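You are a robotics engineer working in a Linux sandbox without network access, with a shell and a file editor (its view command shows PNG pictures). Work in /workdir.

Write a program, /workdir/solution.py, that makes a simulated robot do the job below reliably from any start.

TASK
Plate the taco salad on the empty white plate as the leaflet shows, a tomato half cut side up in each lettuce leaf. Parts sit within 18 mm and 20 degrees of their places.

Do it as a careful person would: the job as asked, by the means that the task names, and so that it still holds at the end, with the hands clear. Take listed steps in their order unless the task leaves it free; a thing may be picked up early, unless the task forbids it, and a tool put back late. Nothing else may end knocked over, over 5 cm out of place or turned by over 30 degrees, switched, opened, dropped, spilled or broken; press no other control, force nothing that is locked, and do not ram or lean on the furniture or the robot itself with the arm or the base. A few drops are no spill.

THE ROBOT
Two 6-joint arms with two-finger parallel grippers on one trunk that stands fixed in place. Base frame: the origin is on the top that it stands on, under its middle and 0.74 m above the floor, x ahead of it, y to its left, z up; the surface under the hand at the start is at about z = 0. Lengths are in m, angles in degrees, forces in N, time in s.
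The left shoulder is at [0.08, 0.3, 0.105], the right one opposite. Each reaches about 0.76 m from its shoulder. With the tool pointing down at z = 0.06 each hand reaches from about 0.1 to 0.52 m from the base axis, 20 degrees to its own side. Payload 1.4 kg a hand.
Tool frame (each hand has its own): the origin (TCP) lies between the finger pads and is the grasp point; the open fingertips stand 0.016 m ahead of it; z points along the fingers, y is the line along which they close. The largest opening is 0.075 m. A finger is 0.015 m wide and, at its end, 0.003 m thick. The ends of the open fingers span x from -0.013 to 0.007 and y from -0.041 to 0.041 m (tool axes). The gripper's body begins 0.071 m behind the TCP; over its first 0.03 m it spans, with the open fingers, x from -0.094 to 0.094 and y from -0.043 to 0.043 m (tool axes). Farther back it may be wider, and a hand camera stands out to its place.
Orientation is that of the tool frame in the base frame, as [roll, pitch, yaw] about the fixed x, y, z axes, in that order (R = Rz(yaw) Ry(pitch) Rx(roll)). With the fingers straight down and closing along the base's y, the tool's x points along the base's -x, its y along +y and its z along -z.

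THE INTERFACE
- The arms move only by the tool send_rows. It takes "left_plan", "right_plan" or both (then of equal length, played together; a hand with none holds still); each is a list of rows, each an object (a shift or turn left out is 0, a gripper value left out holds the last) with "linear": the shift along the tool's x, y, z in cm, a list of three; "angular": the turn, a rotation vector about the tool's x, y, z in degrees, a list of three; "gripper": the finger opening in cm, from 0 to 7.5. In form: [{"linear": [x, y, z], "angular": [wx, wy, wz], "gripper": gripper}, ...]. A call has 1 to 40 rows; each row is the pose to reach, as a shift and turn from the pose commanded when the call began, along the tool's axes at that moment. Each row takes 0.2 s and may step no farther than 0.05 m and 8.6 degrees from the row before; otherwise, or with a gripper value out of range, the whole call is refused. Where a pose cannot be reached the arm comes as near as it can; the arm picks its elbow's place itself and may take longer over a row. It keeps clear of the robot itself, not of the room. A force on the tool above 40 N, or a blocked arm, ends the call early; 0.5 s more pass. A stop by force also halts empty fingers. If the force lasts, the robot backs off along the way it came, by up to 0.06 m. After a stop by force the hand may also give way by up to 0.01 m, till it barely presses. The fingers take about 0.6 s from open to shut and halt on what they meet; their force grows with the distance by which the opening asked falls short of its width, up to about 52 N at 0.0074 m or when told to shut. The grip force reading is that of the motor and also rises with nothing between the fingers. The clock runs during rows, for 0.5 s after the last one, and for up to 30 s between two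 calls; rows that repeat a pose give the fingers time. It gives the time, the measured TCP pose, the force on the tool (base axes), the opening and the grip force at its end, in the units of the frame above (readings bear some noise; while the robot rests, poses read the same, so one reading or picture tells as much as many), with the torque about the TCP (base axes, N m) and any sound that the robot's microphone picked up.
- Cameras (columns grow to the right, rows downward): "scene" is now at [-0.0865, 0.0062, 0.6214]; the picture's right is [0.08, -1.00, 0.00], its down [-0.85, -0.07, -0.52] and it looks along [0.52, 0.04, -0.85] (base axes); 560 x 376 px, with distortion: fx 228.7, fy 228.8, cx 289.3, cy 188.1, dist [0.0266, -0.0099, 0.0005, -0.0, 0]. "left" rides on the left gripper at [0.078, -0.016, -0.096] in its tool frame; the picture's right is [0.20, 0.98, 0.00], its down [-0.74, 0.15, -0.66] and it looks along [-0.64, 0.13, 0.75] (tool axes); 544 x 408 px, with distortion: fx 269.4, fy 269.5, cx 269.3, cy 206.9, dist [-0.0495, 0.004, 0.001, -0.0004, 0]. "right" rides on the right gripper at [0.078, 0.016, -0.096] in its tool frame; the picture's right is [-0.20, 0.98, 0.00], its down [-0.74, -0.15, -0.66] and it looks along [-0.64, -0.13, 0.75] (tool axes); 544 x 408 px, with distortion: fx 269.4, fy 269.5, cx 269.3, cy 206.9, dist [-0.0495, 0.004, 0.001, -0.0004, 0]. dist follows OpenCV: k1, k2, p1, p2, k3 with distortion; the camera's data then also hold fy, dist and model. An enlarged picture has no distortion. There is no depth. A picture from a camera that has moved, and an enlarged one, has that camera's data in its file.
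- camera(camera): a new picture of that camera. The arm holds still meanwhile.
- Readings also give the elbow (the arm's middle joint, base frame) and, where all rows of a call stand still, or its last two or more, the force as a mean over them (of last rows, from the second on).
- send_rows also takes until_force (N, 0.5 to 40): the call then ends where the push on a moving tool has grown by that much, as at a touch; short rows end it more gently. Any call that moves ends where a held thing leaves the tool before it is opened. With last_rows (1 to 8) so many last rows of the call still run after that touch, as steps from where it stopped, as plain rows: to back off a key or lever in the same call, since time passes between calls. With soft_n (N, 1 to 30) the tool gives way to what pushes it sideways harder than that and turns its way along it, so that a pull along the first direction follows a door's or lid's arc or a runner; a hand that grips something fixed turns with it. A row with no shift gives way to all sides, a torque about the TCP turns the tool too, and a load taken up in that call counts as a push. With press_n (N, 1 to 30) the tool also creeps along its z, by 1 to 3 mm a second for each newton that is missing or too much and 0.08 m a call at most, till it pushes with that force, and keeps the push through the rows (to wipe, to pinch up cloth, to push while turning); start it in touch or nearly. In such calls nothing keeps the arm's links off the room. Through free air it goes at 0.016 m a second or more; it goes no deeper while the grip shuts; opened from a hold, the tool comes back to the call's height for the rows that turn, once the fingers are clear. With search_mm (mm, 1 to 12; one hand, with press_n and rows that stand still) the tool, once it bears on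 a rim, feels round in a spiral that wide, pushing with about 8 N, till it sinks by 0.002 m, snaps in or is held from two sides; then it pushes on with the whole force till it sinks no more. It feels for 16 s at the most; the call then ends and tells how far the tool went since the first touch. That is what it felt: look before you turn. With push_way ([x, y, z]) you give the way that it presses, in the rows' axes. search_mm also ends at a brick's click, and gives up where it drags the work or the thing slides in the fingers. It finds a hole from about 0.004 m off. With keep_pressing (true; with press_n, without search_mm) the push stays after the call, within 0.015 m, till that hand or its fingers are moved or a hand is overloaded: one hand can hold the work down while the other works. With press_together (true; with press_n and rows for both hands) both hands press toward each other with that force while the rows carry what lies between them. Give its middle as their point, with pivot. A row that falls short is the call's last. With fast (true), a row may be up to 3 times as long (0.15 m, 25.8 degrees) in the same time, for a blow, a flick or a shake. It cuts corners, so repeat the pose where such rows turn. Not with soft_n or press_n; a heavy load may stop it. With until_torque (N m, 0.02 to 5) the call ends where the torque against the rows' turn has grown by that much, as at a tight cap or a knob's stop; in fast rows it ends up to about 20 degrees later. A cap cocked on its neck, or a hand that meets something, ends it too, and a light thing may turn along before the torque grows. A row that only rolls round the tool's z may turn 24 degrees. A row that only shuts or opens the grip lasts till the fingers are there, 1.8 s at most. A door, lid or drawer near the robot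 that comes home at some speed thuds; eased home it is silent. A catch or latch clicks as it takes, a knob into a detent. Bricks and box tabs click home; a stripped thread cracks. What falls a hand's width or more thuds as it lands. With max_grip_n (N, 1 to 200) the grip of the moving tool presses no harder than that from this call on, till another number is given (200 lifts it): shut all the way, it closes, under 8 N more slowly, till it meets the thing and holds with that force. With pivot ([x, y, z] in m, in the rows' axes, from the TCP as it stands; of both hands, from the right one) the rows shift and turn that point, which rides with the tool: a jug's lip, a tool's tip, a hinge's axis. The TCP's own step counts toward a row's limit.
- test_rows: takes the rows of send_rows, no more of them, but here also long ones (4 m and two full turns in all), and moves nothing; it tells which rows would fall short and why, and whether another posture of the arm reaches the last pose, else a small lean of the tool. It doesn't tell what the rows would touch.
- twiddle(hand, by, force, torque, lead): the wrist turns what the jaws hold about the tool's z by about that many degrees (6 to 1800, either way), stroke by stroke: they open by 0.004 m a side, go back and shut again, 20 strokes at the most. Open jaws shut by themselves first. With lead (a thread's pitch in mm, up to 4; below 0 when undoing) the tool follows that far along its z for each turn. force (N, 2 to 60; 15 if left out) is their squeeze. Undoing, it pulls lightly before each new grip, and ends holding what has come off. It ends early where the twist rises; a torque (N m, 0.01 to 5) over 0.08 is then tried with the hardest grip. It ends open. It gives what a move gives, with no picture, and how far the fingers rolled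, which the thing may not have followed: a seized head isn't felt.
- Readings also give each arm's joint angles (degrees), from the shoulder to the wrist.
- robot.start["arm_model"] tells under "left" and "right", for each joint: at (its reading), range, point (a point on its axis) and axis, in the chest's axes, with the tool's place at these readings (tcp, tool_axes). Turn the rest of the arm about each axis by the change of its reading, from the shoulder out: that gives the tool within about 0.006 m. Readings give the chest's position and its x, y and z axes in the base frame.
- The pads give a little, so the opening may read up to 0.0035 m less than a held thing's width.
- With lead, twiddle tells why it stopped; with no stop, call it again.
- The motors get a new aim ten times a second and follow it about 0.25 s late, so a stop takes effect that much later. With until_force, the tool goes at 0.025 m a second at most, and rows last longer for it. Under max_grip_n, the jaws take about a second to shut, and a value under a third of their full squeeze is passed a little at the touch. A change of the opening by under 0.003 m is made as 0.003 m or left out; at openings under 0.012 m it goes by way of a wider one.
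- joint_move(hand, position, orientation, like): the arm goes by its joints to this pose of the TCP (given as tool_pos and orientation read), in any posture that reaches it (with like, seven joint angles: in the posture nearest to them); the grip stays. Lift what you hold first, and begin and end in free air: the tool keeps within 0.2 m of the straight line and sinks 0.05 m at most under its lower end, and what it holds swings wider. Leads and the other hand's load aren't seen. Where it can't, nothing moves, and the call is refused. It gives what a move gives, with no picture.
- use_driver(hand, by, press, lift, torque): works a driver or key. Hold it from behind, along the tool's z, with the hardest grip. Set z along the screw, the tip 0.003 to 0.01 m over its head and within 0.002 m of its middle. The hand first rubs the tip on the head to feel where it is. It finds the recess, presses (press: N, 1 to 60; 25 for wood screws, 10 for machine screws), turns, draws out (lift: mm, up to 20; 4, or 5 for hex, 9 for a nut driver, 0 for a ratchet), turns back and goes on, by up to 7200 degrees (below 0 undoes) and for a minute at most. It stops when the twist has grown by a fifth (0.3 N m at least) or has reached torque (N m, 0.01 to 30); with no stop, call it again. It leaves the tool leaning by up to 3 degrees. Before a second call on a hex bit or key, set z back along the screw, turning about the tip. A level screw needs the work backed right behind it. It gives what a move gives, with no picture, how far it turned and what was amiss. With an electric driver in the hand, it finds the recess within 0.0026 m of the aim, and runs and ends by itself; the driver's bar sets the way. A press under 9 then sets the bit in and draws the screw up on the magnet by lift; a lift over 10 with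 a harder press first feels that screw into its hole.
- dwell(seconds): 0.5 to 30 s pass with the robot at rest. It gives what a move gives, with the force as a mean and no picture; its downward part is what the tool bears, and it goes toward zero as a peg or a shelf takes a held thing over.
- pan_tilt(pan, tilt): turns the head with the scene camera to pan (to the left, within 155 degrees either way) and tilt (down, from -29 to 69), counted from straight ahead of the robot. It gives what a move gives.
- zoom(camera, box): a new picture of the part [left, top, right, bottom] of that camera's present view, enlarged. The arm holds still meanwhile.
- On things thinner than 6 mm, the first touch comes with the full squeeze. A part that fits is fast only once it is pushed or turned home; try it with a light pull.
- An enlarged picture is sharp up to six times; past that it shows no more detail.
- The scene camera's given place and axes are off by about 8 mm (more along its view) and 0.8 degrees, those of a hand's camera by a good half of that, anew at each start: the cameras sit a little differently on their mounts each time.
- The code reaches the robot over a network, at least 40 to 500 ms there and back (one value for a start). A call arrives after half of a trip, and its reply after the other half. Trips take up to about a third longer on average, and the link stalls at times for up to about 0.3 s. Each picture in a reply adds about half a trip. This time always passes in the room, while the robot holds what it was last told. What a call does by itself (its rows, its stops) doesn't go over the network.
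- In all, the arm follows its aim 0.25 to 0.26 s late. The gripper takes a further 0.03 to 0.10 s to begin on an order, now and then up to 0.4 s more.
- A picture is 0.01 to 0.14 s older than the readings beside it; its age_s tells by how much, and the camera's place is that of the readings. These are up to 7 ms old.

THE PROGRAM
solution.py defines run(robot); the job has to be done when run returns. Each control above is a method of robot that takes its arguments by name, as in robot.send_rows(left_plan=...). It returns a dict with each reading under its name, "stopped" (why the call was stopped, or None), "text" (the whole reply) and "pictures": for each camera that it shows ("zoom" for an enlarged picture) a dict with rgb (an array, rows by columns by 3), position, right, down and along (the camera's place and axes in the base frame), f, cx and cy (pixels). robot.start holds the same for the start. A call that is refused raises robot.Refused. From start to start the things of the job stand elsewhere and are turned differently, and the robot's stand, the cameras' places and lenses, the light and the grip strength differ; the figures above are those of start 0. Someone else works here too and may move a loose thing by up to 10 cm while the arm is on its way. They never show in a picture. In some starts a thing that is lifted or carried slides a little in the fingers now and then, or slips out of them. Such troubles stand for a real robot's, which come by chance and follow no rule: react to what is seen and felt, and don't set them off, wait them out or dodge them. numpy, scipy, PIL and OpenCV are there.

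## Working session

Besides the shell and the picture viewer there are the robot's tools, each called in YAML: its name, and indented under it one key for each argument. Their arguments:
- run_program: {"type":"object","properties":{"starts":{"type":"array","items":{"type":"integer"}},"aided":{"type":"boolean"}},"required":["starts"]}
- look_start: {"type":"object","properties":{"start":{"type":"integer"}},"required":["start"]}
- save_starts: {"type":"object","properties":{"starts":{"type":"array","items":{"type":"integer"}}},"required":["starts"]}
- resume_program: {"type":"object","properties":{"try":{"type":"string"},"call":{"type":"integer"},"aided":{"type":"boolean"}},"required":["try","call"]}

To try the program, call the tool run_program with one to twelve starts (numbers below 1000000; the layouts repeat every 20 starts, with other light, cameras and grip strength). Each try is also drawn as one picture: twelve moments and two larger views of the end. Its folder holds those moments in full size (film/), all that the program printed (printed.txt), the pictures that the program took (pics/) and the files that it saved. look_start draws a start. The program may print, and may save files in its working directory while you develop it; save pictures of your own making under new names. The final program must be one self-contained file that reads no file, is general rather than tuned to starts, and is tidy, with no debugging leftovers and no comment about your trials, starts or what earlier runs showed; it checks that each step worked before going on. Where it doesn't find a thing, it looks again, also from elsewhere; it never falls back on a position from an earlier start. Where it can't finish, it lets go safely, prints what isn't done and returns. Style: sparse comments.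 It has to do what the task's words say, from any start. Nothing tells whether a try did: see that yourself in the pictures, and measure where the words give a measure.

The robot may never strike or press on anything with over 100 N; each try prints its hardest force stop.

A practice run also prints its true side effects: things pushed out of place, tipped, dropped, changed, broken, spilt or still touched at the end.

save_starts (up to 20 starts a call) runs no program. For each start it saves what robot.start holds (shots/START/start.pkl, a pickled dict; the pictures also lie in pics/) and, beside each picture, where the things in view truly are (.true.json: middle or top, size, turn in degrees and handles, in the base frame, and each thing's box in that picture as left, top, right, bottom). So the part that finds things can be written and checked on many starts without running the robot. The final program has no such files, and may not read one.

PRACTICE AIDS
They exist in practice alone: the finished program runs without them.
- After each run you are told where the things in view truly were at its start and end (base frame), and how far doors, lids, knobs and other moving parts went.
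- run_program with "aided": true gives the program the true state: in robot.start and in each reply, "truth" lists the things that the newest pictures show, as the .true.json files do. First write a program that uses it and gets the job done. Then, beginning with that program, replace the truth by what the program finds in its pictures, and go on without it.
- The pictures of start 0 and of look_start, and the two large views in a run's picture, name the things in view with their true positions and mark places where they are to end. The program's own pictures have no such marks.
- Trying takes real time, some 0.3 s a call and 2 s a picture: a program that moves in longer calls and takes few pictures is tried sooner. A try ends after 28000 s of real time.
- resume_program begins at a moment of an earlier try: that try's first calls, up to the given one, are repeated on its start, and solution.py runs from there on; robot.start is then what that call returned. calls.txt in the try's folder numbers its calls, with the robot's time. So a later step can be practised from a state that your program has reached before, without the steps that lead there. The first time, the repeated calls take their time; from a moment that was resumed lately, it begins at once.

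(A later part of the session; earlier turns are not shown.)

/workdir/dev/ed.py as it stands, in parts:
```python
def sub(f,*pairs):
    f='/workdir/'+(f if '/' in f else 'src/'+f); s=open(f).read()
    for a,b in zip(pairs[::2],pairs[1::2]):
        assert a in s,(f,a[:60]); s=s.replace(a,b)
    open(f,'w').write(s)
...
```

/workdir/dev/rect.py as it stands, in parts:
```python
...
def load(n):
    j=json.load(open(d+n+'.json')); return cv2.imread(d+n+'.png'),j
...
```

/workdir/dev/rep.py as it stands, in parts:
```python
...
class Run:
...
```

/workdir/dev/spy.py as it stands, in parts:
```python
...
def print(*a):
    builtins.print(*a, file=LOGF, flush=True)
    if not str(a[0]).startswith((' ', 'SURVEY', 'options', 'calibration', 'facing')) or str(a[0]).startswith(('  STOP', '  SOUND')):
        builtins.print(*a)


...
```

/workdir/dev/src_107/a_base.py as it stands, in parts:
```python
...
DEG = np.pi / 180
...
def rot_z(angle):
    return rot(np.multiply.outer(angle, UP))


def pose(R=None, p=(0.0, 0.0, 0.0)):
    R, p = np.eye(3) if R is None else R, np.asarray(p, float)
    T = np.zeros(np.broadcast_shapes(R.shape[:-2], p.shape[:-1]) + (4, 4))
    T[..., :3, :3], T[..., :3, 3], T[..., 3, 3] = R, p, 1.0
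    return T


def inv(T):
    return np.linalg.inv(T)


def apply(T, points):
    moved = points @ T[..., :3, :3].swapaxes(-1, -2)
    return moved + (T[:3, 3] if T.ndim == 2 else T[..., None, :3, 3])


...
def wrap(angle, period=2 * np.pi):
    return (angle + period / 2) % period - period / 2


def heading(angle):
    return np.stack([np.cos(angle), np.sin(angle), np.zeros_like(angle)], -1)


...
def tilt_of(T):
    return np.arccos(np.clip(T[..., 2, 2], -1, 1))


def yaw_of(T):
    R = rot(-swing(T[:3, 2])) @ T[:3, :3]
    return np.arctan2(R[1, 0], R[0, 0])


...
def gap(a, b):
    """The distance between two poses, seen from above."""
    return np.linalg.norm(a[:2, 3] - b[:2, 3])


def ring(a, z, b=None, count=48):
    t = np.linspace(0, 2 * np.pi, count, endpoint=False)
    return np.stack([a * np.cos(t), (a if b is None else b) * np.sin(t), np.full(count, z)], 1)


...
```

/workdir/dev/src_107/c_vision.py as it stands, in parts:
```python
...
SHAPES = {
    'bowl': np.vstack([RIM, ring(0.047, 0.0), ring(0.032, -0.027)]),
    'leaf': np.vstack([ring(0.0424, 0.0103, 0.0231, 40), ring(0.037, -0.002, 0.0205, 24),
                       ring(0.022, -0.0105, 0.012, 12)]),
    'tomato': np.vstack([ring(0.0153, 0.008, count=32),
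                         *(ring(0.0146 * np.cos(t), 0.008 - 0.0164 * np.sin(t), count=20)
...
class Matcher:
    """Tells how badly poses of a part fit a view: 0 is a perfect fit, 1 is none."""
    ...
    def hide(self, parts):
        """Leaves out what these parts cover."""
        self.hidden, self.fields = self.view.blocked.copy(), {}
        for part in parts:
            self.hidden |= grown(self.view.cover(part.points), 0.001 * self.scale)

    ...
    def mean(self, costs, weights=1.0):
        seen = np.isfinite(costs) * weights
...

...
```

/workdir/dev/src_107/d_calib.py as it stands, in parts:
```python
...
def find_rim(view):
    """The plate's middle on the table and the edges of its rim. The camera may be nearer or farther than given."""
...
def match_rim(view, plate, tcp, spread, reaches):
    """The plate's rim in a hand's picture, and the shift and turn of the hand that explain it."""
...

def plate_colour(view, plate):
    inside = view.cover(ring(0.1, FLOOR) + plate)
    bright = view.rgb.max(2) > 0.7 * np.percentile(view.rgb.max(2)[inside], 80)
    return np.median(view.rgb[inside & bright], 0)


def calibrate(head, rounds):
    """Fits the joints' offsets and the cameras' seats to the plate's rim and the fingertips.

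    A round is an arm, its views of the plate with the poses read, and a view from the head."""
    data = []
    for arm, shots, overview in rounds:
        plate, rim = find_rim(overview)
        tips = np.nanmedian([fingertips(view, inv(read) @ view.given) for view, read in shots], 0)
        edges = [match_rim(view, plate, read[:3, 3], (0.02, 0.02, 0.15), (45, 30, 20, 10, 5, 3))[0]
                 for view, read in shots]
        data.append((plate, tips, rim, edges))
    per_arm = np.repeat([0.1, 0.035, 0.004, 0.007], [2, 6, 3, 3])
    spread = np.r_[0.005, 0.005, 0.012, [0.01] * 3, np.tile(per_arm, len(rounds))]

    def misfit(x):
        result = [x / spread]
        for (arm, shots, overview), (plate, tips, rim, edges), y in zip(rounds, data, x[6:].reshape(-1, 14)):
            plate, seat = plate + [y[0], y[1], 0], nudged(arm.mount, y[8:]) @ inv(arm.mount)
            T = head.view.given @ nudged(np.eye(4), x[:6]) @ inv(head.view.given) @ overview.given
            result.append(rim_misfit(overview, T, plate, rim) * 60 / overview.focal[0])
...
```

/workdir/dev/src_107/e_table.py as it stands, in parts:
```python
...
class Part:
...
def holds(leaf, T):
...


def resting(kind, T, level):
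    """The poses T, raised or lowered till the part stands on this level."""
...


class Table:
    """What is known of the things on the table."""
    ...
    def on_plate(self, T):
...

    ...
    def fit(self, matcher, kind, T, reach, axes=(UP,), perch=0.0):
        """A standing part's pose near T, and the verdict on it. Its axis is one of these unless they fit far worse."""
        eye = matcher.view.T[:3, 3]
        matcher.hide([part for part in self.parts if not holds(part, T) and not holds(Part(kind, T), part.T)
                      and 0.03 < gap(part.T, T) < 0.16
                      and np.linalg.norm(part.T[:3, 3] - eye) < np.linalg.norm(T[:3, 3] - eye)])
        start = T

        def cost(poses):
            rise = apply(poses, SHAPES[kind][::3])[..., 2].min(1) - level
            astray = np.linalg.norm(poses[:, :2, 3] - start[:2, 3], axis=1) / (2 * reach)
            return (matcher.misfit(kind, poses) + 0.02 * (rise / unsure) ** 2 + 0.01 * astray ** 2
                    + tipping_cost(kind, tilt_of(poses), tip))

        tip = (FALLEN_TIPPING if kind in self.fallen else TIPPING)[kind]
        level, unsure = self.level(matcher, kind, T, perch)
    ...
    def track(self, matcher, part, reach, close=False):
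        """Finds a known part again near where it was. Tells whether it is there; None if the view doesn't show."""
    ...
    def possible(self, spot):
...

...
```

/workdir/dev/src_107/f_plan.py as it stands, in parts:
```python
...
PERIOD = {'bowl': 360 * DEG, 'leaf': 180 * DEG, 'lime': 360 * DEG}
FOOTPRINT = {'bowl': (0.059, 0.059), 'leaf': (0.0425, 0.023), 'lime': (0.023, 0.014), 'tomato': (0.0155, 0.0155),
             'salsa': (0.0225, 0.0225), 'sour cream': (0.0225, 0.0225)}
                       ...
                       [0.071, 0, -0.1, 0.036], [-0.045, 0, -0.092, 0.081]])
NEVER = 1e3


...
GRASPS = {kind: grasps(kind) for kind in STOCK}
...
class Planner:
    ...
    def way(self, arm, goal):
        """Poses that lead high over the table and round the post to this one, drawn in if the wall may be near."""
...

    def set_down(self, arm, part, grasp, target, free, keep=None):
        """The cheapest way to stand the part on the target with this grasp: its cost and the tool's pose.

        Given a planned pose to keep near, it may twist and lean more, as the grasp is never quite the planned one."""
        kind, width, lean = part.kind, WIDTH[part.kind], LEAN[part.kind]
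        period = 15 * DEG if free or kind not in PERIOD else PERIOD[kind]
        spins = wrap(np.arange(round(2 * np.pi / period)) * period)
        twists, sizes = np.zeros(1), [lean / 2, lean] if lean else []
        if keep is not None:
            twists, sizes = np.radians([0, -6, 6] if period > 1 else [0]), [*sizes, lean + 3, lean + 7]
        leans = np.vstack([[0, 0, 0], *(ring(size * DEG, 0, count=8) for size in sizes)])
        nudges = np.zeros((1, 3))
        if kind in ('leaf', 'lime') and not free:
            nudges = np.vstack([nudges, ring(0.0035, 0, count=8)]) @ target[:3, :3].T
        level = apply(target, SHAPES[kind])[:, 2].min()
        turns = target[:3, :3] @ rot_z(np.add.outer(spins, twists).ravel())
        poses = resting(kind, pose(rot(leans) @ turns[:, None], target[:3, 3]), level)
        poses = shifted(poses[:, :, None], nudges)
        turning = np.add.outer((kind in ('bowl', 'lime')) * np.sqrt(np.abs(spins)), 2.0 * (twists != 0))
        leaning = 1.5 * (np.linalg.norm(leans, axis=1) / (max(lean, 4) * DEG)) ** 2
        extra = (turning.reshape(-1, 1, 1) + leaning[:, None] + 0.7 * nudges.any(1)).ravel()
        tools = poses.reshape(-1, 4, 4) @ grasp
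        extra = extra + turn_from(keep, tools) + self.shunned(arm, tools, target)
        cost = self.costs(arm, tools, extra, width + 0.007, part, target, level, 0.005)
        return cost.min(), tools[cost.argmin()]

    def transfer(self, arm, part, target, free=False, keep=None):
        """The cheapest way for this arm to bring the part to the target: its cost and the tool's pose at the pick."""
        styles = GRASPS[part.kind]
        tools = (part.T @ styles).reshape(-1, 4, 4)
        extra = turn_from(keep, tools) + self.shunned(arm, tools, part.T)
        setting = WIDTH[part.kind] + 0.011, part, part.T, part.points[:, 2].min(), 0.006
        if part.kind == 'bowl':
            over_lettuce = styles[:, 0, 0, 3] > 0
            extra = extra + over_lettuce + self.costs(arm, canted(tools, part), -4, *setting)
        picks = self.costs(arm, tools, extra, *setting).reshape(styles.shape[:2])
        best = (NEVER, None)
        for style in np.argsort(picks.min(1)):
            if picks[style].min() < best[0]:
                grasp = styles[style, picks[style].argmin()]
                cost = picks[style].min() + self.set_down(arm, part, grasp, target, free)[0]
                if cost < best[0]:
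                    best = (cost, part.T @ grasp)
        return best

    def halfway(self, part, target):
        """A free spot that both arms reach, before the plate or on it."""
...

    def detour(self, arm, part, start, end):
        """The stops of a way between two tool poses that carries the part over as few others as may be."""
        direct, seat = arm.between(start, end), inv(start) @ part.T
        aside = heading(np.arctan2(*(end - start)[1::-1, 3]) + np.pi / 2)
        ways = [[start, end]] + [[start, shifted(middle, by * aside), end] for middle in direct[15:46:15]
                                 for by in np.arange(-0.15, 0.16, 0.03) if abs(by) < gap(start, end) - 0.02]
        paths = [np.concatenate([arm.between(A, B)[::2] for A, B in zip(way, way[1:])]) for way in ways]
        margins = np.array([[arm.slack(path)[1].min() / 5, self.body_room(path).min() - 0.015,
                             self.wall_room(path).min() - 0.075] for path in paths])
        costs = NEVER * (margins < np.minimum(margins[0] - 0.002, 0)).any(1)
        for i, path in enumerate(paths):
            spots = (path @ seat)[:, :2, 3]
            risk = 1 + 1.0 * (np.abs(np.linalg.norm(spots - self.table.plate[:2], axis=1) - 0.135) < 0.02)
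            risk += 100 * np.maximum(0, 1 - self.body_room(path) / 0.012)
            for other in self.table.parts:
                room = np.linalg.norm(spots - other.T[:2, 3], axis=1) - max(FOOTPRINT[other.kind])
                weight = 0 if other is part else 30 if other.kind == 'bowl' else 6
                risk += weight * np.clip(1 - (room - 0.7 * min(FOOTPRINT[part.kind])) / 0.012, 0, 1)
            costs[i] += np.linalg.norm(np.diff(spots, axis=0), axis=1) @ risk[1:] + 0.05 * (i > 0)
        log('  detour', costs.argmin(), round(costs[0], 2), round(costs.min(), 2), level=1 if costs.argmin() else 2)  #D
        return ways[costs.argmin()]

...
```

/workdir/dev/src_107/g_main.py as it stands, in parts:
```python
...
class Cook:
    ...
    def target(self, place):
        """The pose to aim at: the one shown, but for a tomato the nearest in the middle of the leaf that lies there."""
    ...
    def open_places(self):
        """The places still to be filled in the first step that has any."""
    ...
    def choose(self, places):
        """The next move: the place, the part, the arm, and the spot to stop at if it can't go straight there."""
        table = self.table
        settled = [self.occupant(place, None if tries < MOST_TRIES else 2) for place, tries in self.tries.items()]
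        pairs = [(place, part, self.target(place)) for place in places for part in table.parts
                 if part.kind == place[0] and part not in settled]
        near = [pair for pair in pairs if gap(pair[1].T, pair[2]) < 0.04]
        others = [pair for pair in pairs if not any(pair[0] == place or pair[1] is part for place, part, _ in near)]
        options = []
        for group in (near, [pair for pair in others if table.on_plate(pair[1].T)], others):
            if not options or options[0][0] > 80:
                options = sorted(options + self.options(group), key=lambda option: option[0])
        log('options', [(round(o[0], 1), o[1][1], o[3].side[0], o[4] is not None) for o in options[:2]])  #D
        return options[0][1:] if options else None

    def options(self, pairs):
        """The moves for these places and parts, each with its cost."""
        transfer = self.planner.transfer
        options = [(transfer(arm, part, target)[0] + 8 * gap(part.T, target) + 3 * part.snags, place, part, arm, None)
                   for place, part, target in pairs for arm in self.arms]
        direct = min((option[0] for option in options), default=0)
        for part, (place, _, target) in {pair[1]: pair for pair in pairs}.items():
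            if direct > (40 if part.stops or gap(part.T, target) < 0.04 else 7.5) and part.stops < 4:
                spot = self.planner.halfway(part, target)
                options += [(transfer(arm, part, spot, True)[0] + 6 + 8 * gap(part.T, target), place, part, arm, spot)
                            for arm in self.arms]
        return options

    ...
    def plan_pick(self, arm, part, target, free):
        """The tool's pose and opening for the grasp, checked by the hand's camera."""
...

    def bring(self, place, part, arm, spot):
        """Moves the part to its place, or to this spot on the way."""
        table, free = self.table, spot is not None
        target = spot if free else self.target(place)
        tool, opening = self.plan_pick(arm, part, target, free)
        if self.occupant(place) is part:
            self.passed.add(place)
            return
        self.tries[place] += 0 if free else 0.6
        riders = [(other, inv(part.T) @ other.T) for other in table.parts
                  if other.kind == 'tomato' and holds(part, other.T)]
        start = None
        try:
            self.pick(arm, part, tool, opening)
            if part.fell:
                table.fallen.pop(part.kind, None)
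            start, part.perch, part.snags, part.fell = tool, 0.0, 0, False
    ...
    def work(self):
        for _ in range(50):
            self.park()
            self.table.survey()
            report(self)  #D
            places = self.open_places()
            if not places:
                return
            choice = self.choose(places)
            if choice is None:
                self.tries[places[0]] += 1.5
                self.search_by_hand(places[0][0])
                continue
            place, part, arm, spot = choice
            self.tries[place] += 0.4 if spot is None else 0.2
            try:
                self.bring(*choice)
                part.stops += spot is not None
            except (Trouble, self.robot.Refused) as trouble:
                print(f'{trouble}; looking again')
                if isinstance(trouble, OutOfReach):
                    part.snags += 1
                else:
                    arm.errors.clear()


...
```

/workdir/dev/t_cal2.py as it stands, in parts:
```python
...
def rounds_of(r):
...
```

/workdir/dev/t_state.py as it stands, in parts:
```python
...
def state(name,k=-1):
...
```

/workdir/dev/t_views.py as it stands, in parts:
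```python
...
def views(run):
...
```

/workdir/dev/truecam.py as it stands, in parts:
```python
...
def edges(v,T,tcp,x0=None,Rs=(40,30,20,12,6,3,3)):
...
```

View /workdir/pics/x.png

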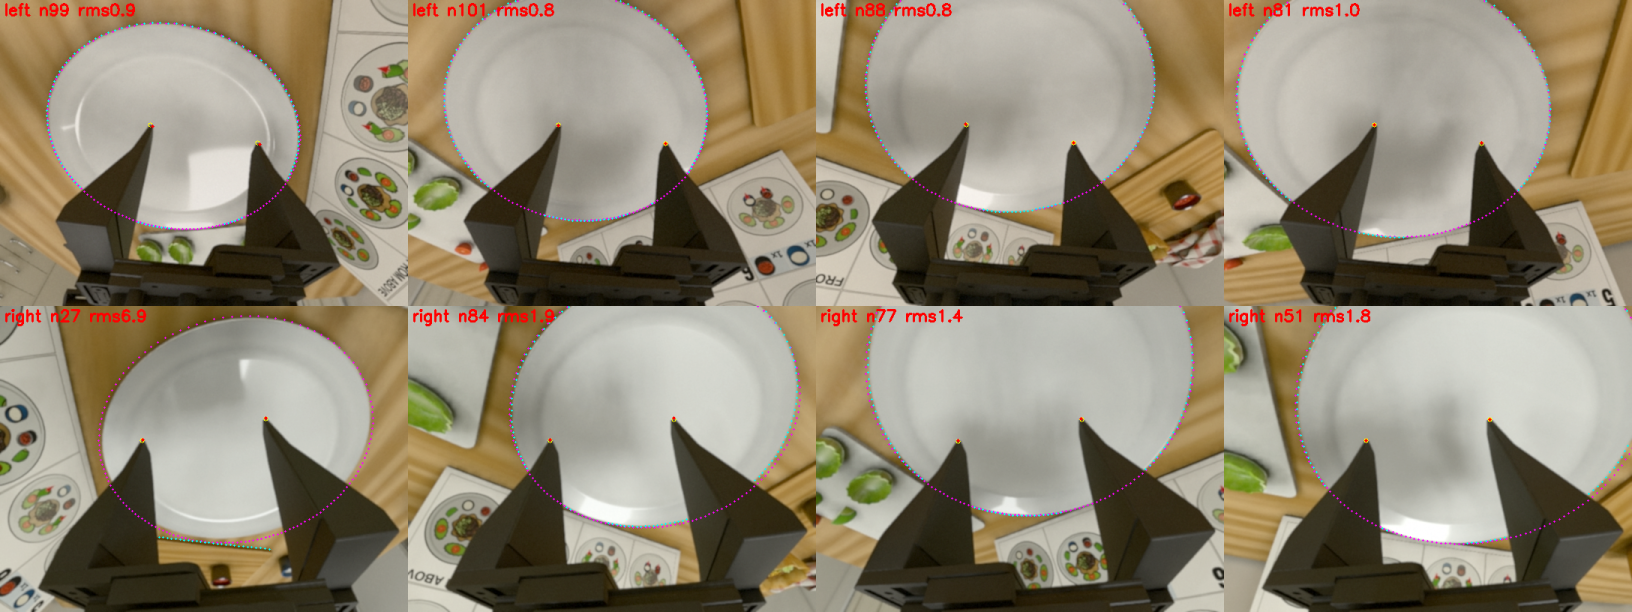

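```bash
cd /workdir/dev; cat > t_cal4.py <<'EOF'
from t_cal2 import *
from multiprocessing import Pool
import lib,time; lib.VERB=0
ALL=[d.split('/')[3] for d in sorted(glob.glob('/workdir/runs/*/calls.pkl'))]
def one(name):
    try:
        r=Run(name); head,rounds=rounds_of(r); assert len(rounds)==2 and all(len(x[1])==4 for x in rounds)
    except Exception as e: return None
    out=[]
    for arm,shots,ov in rounds:
        plate,rim=find_rim(ov)
        if plate is None: return None
        for v,read in shots:
            fits=[match_rim(v,plate+s,read[:3,3],(0.02,0.02,0.15),(45,30,20,10,5,3)) for s in np.vstack([[0,0,0],ring(0.025,0,count=6)])]
            out.append([len(f[0][0]) for f in fits]+[np.linalg.norm(fits[0][1][:3])*1e3])
    return name,np.array(out)
if __name__=='__main__':
    res=[x for x in Pool(2).map(one,ALL) if x]; print(len(res))
    for name,a in res:
        best=a[:,:7].max(1)
        if (best>1.1*a[:,0]).any() or best.min()<50: print(name,a[:,0].astype(int),best.astype(int),a[:,7].astype(int))
    A=np.vstack([a for _,a in res]); best=A[:,:7].max(1); print('share of good starts',(A[:,:7]>.9*best[:,None]).mean(0),'shift pct',np.percentile(A[:,7],[50,90,99]))
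EOF
time python t_cal4.py
```

```text
25
086_start130 [106  92  10  73 102  93  76  78] [107  92  91  74 102  93  77  78] [14 17 22 18  9 13 21 15]
108_start340 [101 101  88  82  26  84  77  52] [101 101  91  82 111  85  79  53] [25 17 23 18 52 29 37 32]
110_start340 [ 99 101  88  81  27  84  77  51] [101 101  90  81 110  84  79  51] [25 17 23 18 58 29 37 32]
share of good starts [1.  0.9 1.  0.9 1.  0.9 0.9] shift pct [11.4 21.  38. ]
real	1m13.635s
user	2m0.581s
sys	0m9.409s
```

```bash
cd /workdir/dev; cat > e.py <<'EOF'
from ed import *
sub('d_calib.py',
'''def plate_colour(view, plate):''',
'''def seek_rim(view, plate, tcp):
    """The edges of the plate's rim in the picture of a hand that may be centimetres from where it is read."""
    return max((match_rim(view, plate + guess, tcp, (0.02, 0.02, 0.15), (45, 30, 20, 10, 5, 3))[0]
                for guess in (np.zeros(3), *ring(0.025, 0, count=6))), key=lambda edges: len(edges[0]))


def plate_colour(view, plate):''',
'''        edges = [match_rim(view, plate, read[:3, 3], (0.02, 0.02, 0.15), (45, 30, 20, 10, 5, 3))[0]
                 for view, read in shots]
        data.append((plate, tips, rim, edges))
''','''        data.append((plate, tips, rim, [seek_rim(view, plate, read[:3, 3]) for view, read in shots]))
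''')
EOF
python e.py; python t_calview.py 110_start340; python t_calview.py 086_start130 | head -1; grep -h "^calibration" ../runs/086_start130/log.txt; python - <<'EOF'
from t_state import *
import time
c=state('109_start359'); P=c.planner; place=('lime',-115); tg=c.target(place)
part=[p for p in c.table.parts if p.kind=='lime' and not c.table.on_plate(p.T)][0]
spot=P.halfway(part,tg); print(spot[:3,3]*1e3)
t0=time.time(); P.set_down(c.arms[0],part,GRASPS['lime'][5,0],tg,False); t1=time.time(); P.set_down(c.arms[0],part,GRASPS['lime'][5,0],spot,True); t2=time.time(); P.transfer(c.arms[1],part,spot,True); t3=time.time(); print(t1-t0,t2-t1,t3-t2)
T0=part.T
for spin in range(0,360,15):
    stop=spot@pose(rot_z(spin*DEG)); part.T=T0; t0=time.time()
    a=[P.transfer(arm,part,stop)[0] for arm in c.arms]; part.T=stop
    b=[P.transfer(arm,part,tg)[0] for arm in c.arms]
    print(spin,round(yaw_of(stop)/DEG),np.round(a,1),np.round(b,1),round(time.time()-t0,2))
EOF
```

```text
calibration [ -2.2   3.7   2.8 -26.8  -5.5  -0. ] [(array([ 0.1,  0.6, -0.2,  2.4,  0.9,  0.2]), array([ 7.1, -4.6, -6.4])), (array([ 0.2,  0.4, -0.1,  1.8,  1.2, -1.2]), array([-6.7, -2.8,  3.6]))] 10.350882933070302
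left 99 0.8 [20.6 13.2  6. ] [3.  1.7 3.8] [200.5 166.5 343.3 190.5] [ 40.6  38.9  57.7  83.2  90.  -72. ]
left 101 0.8 [16.1  1.4  6.8] [3.1 1.8 3.2] [200.7 166.5 343.5 191.5] [43.8 32.  67.2 81.  90.1 -0.2]
left 88 0.7 [22.7 -2.5  3.3] [ 2.9  1.7 -2.4] [200.5 166.5 343.3 190.5] [46.9 38.7 58.1 83.  89.9 71.7]
left 81 1.0 [17.8 -0.8  6.3] [3.2 1.9 1.7] [200.3 166.5 343.5 191.5] [45.3 33.4 73.1 73.8 90.1 18.6]
right 27 13.7 [  4.9 -29.7 -50.3] [ 9.2 -4.3  2.8] [189.5 179.5 354.  150.5] [ 38.7  35.4  63.7  81.   90.  -72.1]
right 84 0.6 [28.5 -5.  -3.9] [-2.1  1.3 -5.4] [189.5 179.5 354.2 151.5] [42.  28.6 72.6 79.1 90.  -0.3]
right 77 0.4 [ 33.1 -16.8  -6. ] [-1.9  0.3 -0.2] [189.8 180.5 354.2 151.5] [45.2 35.2 63.9 80.8 90.  71.8]
right 51 0.8 [31.3 -6.6 -4.3] [-2.1  1.1 -4.2] [189.7 179.5 354.3 151.5] [43.5 30.5 77.7 72.4 90.  18.7]
calibration [ -1.1   3.1 -13.7 -10.3  -5.3   0.6] [(array([-2. ,  1.1, -0.5,  2.9, -0.9,  2.7]), array([-4.2,  0.2,  6.3])), (array([-0.9,  0.5,  0.3,  1. , -2.4,  0.3]), array([-6.1,  0.4, -5.6]))] 10.932571631255769
calibration [ -1.    3.1 -13.6 -10.1  -5.1   0.6] [(array([-1.9,  1.1, -0.4,  2.8, -0.9,  2.6]), array([-4.2,  0.2,  6.2])), (array([-1. ,  0.5,  0.3,  0.9, -2.4,  0.3]), array([-6.1,  0.4, -5.6]))] 11.068818179547463
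[ 150.9 -129.6   12. ]
0.0014121532440185547 0.024825096130371094 0.22127056121826172
0 156 [1000. 1000.] [2.1 3.7] 0.24
15 171 [1000. 1000.] [2.7 4.4] 0.17
30 -174 [1000.     9.9] [4.3 6.7] 0.17
45 -159 [1000.     2.1] [ 7.  10.1] 0.21
60 -144 [1000.     1.5] [6.3 8.6] 0.25
75 -129 [1000.     1.1] [4.1 6.3] 0.31
90 -114 [1000.     1.4] [4.8 6.1] 0.35
105 -99 [1.3 1.2] [3.9 5.1] 0.33
120 -84 [0.8 1.1] [3.7 4.6] 0.33
135 -69 [0.4 0.6] [ 2.7 29.1] 0.24
150 -54 [0.4 0. ] [   2.2 1000. ] 0.11
165 -39 [0.4 0. ] [1000. 1000.] 0.06
180 -24 [0.4 0. ] [1000. 1000.] 0.06
195 -9 [0.5 0.6] [1000. 1000.] 0.09
210 6 [0.9 1.2] [1000.   74.] 0.14
225 21 [1.4 1.2] [1000.    10.2] 0.22
240 36 [1.9 1.4] [1000.     6.6] 0.3
255 51 [1.6 1.1] [1000.     6.2] 0.27
270 66 [2.2 1.6] [1000.     9.5] 0.32
285 81 [2.2 1.6] [5.9 9.6] 0.38
300 96 [1.7 1.1] [3.1 5.9] 0.25
315 111 [1.3 3.2] [2.3 4.4] 0.27
330 126 [ 1.1 38.9] [2.1 3.4] 0.31
345 141 [1000. 1000.] [2.1 3.2] 0.28
```

```bash
cd /workdir/dev; cat > e.py <<'EOF'
from ed import *
sub('f_plan.py',
'''    def set_down(self, arm, part, grasp, target, free, keep=None):
        """The cheapest way to stand the part on the target with this grasp: its cost and the tool's pose.

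        Given a planned pose to keep near, it may twist and lean more, as the grasp is never quite the planned one."""
''','''    def set_down(self, arm, part, grasp, target, onward, keep=None):
        """The cheapest way to stand the part on the target with this grasp: its cost and the tool's pose.

        If the target is only a stop on the way, onward has a cost for each spin that the part may get there.
        Given a planned pose to keep near, it may twist and lean more, as the grasp is never quite the planned one."""
''',
'''        period = 15 * DEG if free or kind not in PERIOD else PERIOD[kind]
        spins = wrap(np.arange(round(2 * np.pi / period)) * period)
''','''        spins = SPINS if onward or kind not in PERIOD else np.arange(0, 359 * DEG, PERIOD[kind])
''',
"np.radians([0, -6, 6] if period > 1 else [0])","np.radians([0] if spins is SPINS else [0, -6, 6])",
"if kind in ('leaf', 'lime') and not free:","if kind in ('leaf', 'lime') and not onward:",
"np.add.outer((kind in ('bowl', 'lime')) * np.sqrt(np.abs(spins)), 2.0 * (twists != 0))","np.add.outer(onward or 0 * spins, 2.0 * (twists != 0))",
"def transfer(self, arm, part, target, free=False, keep=None):","def transfer(self, arm, part, target, onward=(), keep=None):",
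"self.set_down(arm, part, grasp, target, free)[0]","self.set_down(arm, part, grasp, target, onward)[0]",
"NEVER = 1e3\n","SPINS = wrap(np.arange(24) * 15 * DEG)\nNEVER = 1e3\n",
'''    def detour(self''','''    def onward(self, part, spot, target):
        """The cost of going on from this spot to the target, for each spin that the part may have there."""
        now, costs = part.T, []
        for spin in SPINS if part.kind in ('bowl', 'lime') else SPINS[:1]:
            part.T = spot @ pose(rot_z(spin))
            costs.append(min(self.transfer(arm, part, target)[0] for arm in self.arms))
        part.T = now
        costs = np.minimum(costs, 45 + 3 * np.abs(SPINS))
        return (costs + np.maximum(np.roll(costs, 1), np.roll(costs, -1))) / 2

    def detour(self''')
sub('g_main.py',
'''        """The next move: the place, the part, the arm, and the spot to stop at if it can't go straight there."""''',
'''        """The next move: the place, the part, the arm, and the stop on the way if it can't go straight there."""''',
'''                options += [(transfer(arm, part, spot, True)[0] + 6 + 8 * gap(part.T, target), place, part, arm, spot)
                            for arm in self.arms]
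''','''                onward = self.planner.onward(part, spot, target)
                stop, rest = (spot, tuple(onward - onward.min())), 3.5 + onward.min() + 8 * gap(part.T, target)
                options += [(transfer(arm, part, *stop)[0] + rest, place, part, arm, stop) for arm in self.arms]
''',
'''    def bring(self, place, part, arm, spot):
        """Moves the part to its place, or to this spot on the way."""
        table, free = self.table, spot is not None
        target = spot if free else self.target(place)
        tool, opening = self.plan_pick(arm, part, target, free)
''','''    def bring(self, place, part, arm, stop):
        """Moves the part to its place, or to this stop on the way."""
        table = self.table
        target, onward = stop or (self.target(place), ())
        tool, opening = self.plan_pick(arm, part, target, onward)
''',
"0 if free else 0.6","0 if stop else 0.6",
"target, free","target, onward",
"and not free","and not onward",
'''            place, part, arm, spot = choice
            self.tries[place] += 0.4 if spot is None else 0.2
''','''            place, part, arm, stop = choice
            self.tries[place] += 0.2 if stop else 0.4
''',
"part.stops += spot is not None","part.stops += bool(stop)")
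EOF
python e.py; grep -n "free" ../src/*.py; awk 'length>120' ../src/*.py | grep -v '#D$'
cat > t_mc.py <<'EOF'
"""planner-only Monte Carlo: python t_mc.py SRC_DIR first count"""
import pickle,glob,sys,os,json,time
for _f in sorted(glob.glob(sys.argv[1]+'/[a-y]_*.py')): exec(compile(open(_f).read(),_f,'exec'))
def log(*a,level=1): pass
from multiprocessing import Pool
KIND={'filled tortilla bowl':'bowl','salsa pot':'salsa','sour cream pot':'sour cream','lettuce leaf':'leaf','vine tomato half':'tomato','lime wedge':'lime'}
class FakeRobot:
    def __init__(s,st): s.start=st
def setup(s):
    T=json.load(open(glob.glob(f'/workdir/shots/{s}/pics/*scene*.true.json')[0])); T=T if isinstance(T,list) else T.get('things',T)
    st=pickle.load(open(f'/workdir/shots/{s}/start.pkl','rb')); c=Cook(FakeRobot(st)); t=c.table
    g=lambda n:[x for x in T if x['name']==n][0]
    t.plate=np.array(g('serving plate')['centre'])*[1,1,0]; L=g('plating leaflet')
    t.leaflet=pose(rot_z(np.radians(L['yaw']+90)),np.array(L['centre'])*[1,1,0])@pose(p=[-.095,0,0])
    t.facing=np.radians(-45 if s==14 else 0)
    for x in T:
        if x['name'] in KIND: t.parts.append(Part(KIND[x['name']],pose(rot_z(np.radians(x['yaw'])),x['centre'])))
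    return c
def free(c,p,T):
    t=c.table; r=max(FOOTPRINT[p.kind])
    return (gap(T,pose(p=t.plate))>.15+r and all(o is p or gap(o.T,T)>r+max(FOOTPRINT[o.kind])+.005 for o in t.parts) and t.possible(T[:3,3]) and T[0,3]>.04
        and np.linalg.norm(T[:2,3])>.05+r and all(np.linalg.norm(T[:2,3]-a.chain.base[:2])>.09+r for a in c.arms) and apply(inv(t.leaflet),T[:3,3])[0]<-r+.3*(abs(apply(inv(t.leaflet),T[:3,3])[1])>.26))
def one(n):
    rng=np.random.default_rng(n); c=setup(n%20); t=c.table; t0=time.process_time(); out=[]; note=''
    for a in c.arms: a.offsets=rng.normal(0,[.8,.5,.4,1.5,1.5,1.5])*DEG
    if n>=20:
        for _ in range(50):
            new=t.plate+rng.uniform(.03,.1)*heading(np.array(rng.uniform(0,6.3)))
            if all(gap(p.T,pose(p=new))>.15+min(FOOTPRINT[p.kind]) for p in t.parts) and apply(inv(t.leaflet),new)[0]<-.15 and np.linalg.norm(new)>.21: t.plate=new; note='P'; break
        p=t.parts[rng.integers(len(t.parts))]
        for _ in range(50):
            T=pose(rot_z(rng.normal(0,.4))@p.T[:3,:3],p.T[:3,3]+rng.uniform(.03,.1)*heading(np.array(rng.uniform(0,6.3))))
            if free(c,p,T): p.T=T; note+=p.kind[:3]; break
    moves=0; worst=0
    for _ in range(40):
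        pl=c.open_places()
        if not pl: break
        ch=c.choose(pl)
        if ch is None: c.tries[pl[0]]=9; out.append('none'+pl[0][0][:3]); continue
        place,part,arm,stop=ch
        tg,fr=(c.target(place),()) if stop is None else stop if isinstance(stop,tuple) else (stop,True)
        cost,tool=c.planner.transfer(arm,part,tg,fr)
        if cost>80: out.append(f'FAIL{part.kind[:3]}{place[1]}@{part.T[0,3]:.2f},{part.T[1,3]:.2f}'); c.tries[place]=9; continue
        grasp=inv(part.T)@tool; c2,end=c.planner.set_down(arm,part,grasp,tg,fr); P=end@inv(grasp)
        if cost>7.5 or stop is not None: out.append(f"{part.kind[:3]}{'' if stop is None else '~'}{arm.side[0].upper()}{cost:.0f}")
        part.stops+=stop is not None; moves+=1; worst=max(worst,cost)
        part.T=resting(part.kind,pose(rot_z(yaw_of(P)+rng.normal(0,.04)),P[:3,3]+rng.normal(0,.002,3)),apply(tg,SHAPES[part.kind])[:,2].min())
    return n,note,moves,worst,time.process_time()-t0,out
if __name__=='__main__':
    res=Pool(2).map(one,range(int(sys.argv[2]),int(sys.argv[2])+int(sys.argv[3])),1)
    for n,note,moves,worst,cpu,out in res:
        if len(sys.argv)>4 or any('FAIL' in o for o in out) or worst>20: print(n,note,moves,f'{cpu:.0f}s',' '.join(out))
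    print('fails',sum(any('FAIL' in o for o in r[5]) for r in res),'moves %.2f'%np.mean([r[2] for r in res]),'worst>15',sum(r[3]>15 for r in res),'cpu %.0f'%np.mean([r[4] for r in res]))
EOF
export OMP_NUM_THREADS=1 OPENBLAS_NUM_THREADS=1; time python t_mc.py src_107 0 20 v; time python t_mc.py ../src 0 20 v
```

```text
../src/f_plan.py:192:        """A free spot that both arms reach, before the plate or on it."""
0  12 7s lim~R1
1  13 7s bow~L4 lim~R1
2  13 8s bow~L5 lim~R3
3  13 9s tom~R0 lim~R1
4  17 9s bow~L4 bow~L3 lea~R0 tom~R0 lim~R1 lim~R0
5  14 9s lea~R0 lea~R0 tom~R1
6  15 11s tom~R0 tom~R0 lim~R1 lim~R0
7  13 7s lea~R0 lim~R2
8  14 7s lea~R0 tom~R0 nonesou lim~R1 lim~R0
9  15 8s lea~R0 leaL8 tom~R0 tom~R0 nonesou lim~R1 lim~R0
10  14 8s bow~L3 tom~R0 lim~R1
11  12 7s lim~R2
12  13 7s bow~L3 lim~R2
13  16 13s lea~R0 tom~R0 tom~R0 lim~R2 lim~R2
14  14 10s lea~L0 lea~L2 leaL8 tom~R0
15  14 8s lea~R0 tom~R0 nonesou lim~R1 lim~R0
16  13 8s lea~R0 lim~R4
17  15 9s lea~R0 tom~R0 lim~R1 lim~R0
18  13 8s lea~R0 tom~R0 nonesal lim~R2
19  13 7s bow~L3 lim~R2
fails 0 moves 13.80 worst>15 0 cpu 8
0  12 13s lim~R0
1  13 14s bow~L3 lim~R0
2  13 14s bow~L4 lim~R3
3  14 14s tom~R0 tom~R0 lim~R0
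4  17 34s bow~L3 lea~R0 tom~R0 tom~R0 lim~R0 lim~R0
5  13 13s leaR8 lea~R0 tom~R1
6  15 30s tom~R0 tom~R0 lim~R0 lim~R0
7  13 23s lea~R0 lim~R1
8  14 18s tom~R0 tom~R0 nonesou lim~R0 lim~R0
9  15 20s lea~R0 leaL8 tom~R0 tom~R0 nonesou lim~R0 lim~R0
10  15 19s bow~L2 tom~R0 tom~R0 lim~R0
11  12 11s lim~R1
12  13 13s bow~L2 lim~R0
13  16 29s lea~R0 tom~R0 tom~R0 lim~R1 lim~R1
14  12 10s leaL10 tom~R0
15  15 18s lea~R0 tom~R0 tom~R0 nonesou lim~R0 lim~R0
16  12 11s lim~R4
17  16 25s lea~R0 tom~R0 tom~R0 lim~R0 lim~R0
18  13 12s lea~R0 tom~R0 nonesal lim~R0
19  13 13s bow~L2 lim~R2
fails 0 moves 13.80 worst>15 0 cpu 18
real	1m26.888s
user	2m34.411s
sys	0m11.904s

real	3m3.503s
user	5m31.876s
sys	0m22.223s
```

```bash
cd /workdir/dev; sed -i 's/3.5 + onward.min()/5 + onward.min()/' ../src/g_main.py; grep -n "onward.min" ../src/g_main.py; rm -rf src_mc; cp -r ../src src_mc; export OMP_NUM_THREADS=1 OPENBLAS_NUM_THREADS=1; (python t_mc.py src_107 20 80 > /tmp/mc_old.txt 2>&1; python t_mc.py src_mc 20 80 > /tmp/mc_new.txt 2>&1); cat /tmp/mc_old.txt /tmp/mc_new.txt
```

```text
168:                stop, rest = (spot, tuple(onward - onward.min())), 5 + onward.min() + 8 * gap(part.T, target)
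Still running in the background as job /tmp/bash_jobs.1000/e447d23bba07 (pid 11019).
```

```bash
cat /tmp/mc_old.txt; echo; cat /tmp/mc_new.txt
```

```text
39 Psal 15 8s bow~L3 lim~R3 lim~L2 lim~L2 lim~L2 FAILlim-115@0.18,-0.08
49 Plim 12 7s lea~R0 nonesou lim~R2 limL24
53 Ptom 13 10s lea~R0 lim~R2 limL20
54 Pbow 11 6s FAILbowNone@0.74,0.33 tom~R0
fails 2 moves 13.53 worst>15 3 cpu 8

54 Pbow 11 7s FAILbowNone@0.74,0.33 tom~R0
fails 1 moves 13.20 worst>15 0 cpu 16
```

```bash
cd /workdir/dev; cat > t_merge.py <<'EOF'
from rep import *
from multiprocessing import Pool
import lib; lib.VERB=0
RUNS=[d.split('/')[3] for d in sorted(glob.glob('/workdir/runs/0[89]?_*/views.pkl')+glob.glob('/workdir/runs/1??_*/views.pkl'))]
def one(name):
    out=[]
    try: r=Run(name); V=views(name)
    except Exception as e: return out
    for x in V:
        if x['label'] not in ('hover','put') or x['kind'] not in('lime','leaf') or not x['truth']: continue
        tr=min([q for q in x['truth'] if KIND.get(q['name'])==x['kind']] or [None],key=lambda q:np.linalg.norm(np.array(q['centre'])-x['T'][:3,3]) if q else 0)
        if tr is None or np.linalg.norm(np.array(tr['centre'])-x['T'][:3,3])>0.028: continue
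        prev=[p for p in r.parts or [] if p[0]<x['n']]
        if not prev: continue
        n,plate,parts=prev[-1]; T0=x['before']
        if not x['view'].height_doubt: x['view'].height_doubt=0.005
        t=Table(None); t.plate=plate; t.parts=[Part(*p) for p in parts if gap(p[1],T0)>0.03 or p[0]!=x['kind']]
        if not any(p.kind in('lime','leaf') and gap(p.T,T0)<.085 for p in t.parts): continue
        p=Part(x['kind'],T0); s=t.track(Matcher(x['view'],p.T[:3,3]),p,0.012 if x['label']=='hover' else 0.005,True)
        out.append((name,x['n'],x['label'],x['kind'],s,*p.verdict,np.linalg.norm((p.T[:3,3]-tr['centre'])[:2])*1e3,abs(wrap(yaw_of(p.T)/DEG-tr['yaw'],180)),tilt_of(p.T)/DEG-tr['tilt']))
    return out
if __name__=='__main__':
    res=sum(Pool(2).map(one,RUNS,1),[]); pickle.dump(res,open('/tmp/merge_%s.pkl'%sys.argv[1],'wb'))
    for lab in('hover','put'):
        for k in('leaf','lime'):
            R=[x for x in res if x[2:4]==(lab,k)]; a=np.array([x[5:] for x in R if x[4]])
            print(lab,k,len(R),'None',sum(x[4] is None for x in R),'False',sum(x[4] is False for x in R),'v %.2f share %.2f xy %.1f yaw %.1f'%tuple(a[:,:4].mean(0)),'tilt>9',(abs(a[:,4])>9).sum())
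    print([(x[0][:3]+x[0][9:],x[1],x[3],x[4],round(x[5],1),round(x[6],1)) for x in res if not x[4] and x[2]=='hover'])
EOF
export OMP_NUM_THREADS=1; python t_merge.py base; cp ../src/e_table.py /tmp/e_table_keep.py; python - <<'EOF'
from ed import *
sub('e_table.py','''        matcher.hide([part for part in self.parts if not holds(part, T) and not holds(Part(kind, T), part.T)
                      and 0.03 < gap(part.T, T) < 0.16
                      and np.linalg.norm(part.T[:3, 3] - eye) < np.linalg.norm(T[:3, 3] - eye)])
''','''        matcher.hide([part for part in self.parts if not holds(part, T) and not holds(Part(kind, T), part.T)
                      and 0.03 < gap(part.T, T) < 0.16
                      and (np.linalg.norm(part.T[:3, 3] - eye) < np.linalg.norm(T[:3, 3] - eye)
                           or (kind, part.kind) == ('lime', 'leaf'))])
''')
EOF
python t_merge.py hide
```

```text
hover leaf 27 None 1 False 0 v 0.44 share 0.98 xy 5.3 yaw 1.7 tilt>9 0
hover lime 24 None 5 False 1 v 0.22 share 1.00 xy 8.5 yaw 1.3 tilt>9 0
put leaf 6 None 0 False 1 v 0.55 share 0.90 xy 6.1 yaw 1.1 tilt>9 0
put lime 43 None 4 False 0 v 0.54 share 1.00 xy 6.3 yaw 2.2 tilt>9 1
[('110340', 504, 'leaf', None, 1.1, 1.0), ('110340', 535, 'lime', None, 1.0, 1.0), ('110340', 580, 'lime', None, 1.2, 0.9), ('110340', 595, 'lime', False, 2.3, 1.0), ('110340', 613, 'lime', None, 1.1, 1.0), ('110340', 631, 'lime', None, 1.1, 1.0), ('110340', 677, 'lime', None, 1.9, 0.0)]
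hover leaf 27 None 1 False 0 v 0.44 share 0.98 xy 5.3 yaw 1.7 tilt>9 0
hover lime 24 None 5 False 1 v 0.22 share 1.00 xy 8.5 yaw 1.3 tilt>9 0
put leaf 6 None 0 False 0 v 0.52 share 0.92 xy 6.4 yaw 1.5 tilt>9 0
put lime 43 None 4 False 0 v 0.54 share 1.00 xy 6.2 yaw 2.1 tilt>9 2
[('110340', 504, 'leaf', None, 1.1, 1.0), ('110340', 535, 'lime', None, 1.0, 1.0), ('110340', 580, 'lime', None, 1.2, 0.9), ('110340', 595, 'lime', False, 2.0, 0.7), ('110340', 613, 'lime', None, 1.1, 1.0), ('110340', 631, 'lime', None, 1.1, 1.0), ('110340', 677, 'lime', None, 1.9, 0.0)]
```

```bash
cd /workdir; diff src/e_table.py dev/src_mc/e_table.py; for f in src/*.py; do diff -q $f dev/src_mc/$(basename $f); done; cat build.sh; wc -l src/*.py
```

```text
101,102c101
<                       and (np.linalg.norm(part.T[:3, 3] - eye) < np.linalg.norm(T[:3, 3] - eye)
<                            or (kind, part.kind) == ('lime', 'leaf'))])
---
>                       and np.linalg.norm(part.T[:3, 3] - eye) < np.linalg.norm(T[:3, 3] - eye)])
Files src/e_table.py and dev/src_mc/e_table.py differ
#!/bin/sh
cd /workdir
if [ "$1" = final ]; then cat src/*.py | grep -v '#D$' > solution.py; else cat src/*.py dev/spy.py > solution.py; fi
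python -m py_compile solution.py
  216 src/a_base.py
  286 src/b_arm.py
  256 src/c_vision.py
  164 src/d_calib.py
  267 src/e_table.py
  248 src/f_plan.py
  467 src/g_main.py
 1904 total
```

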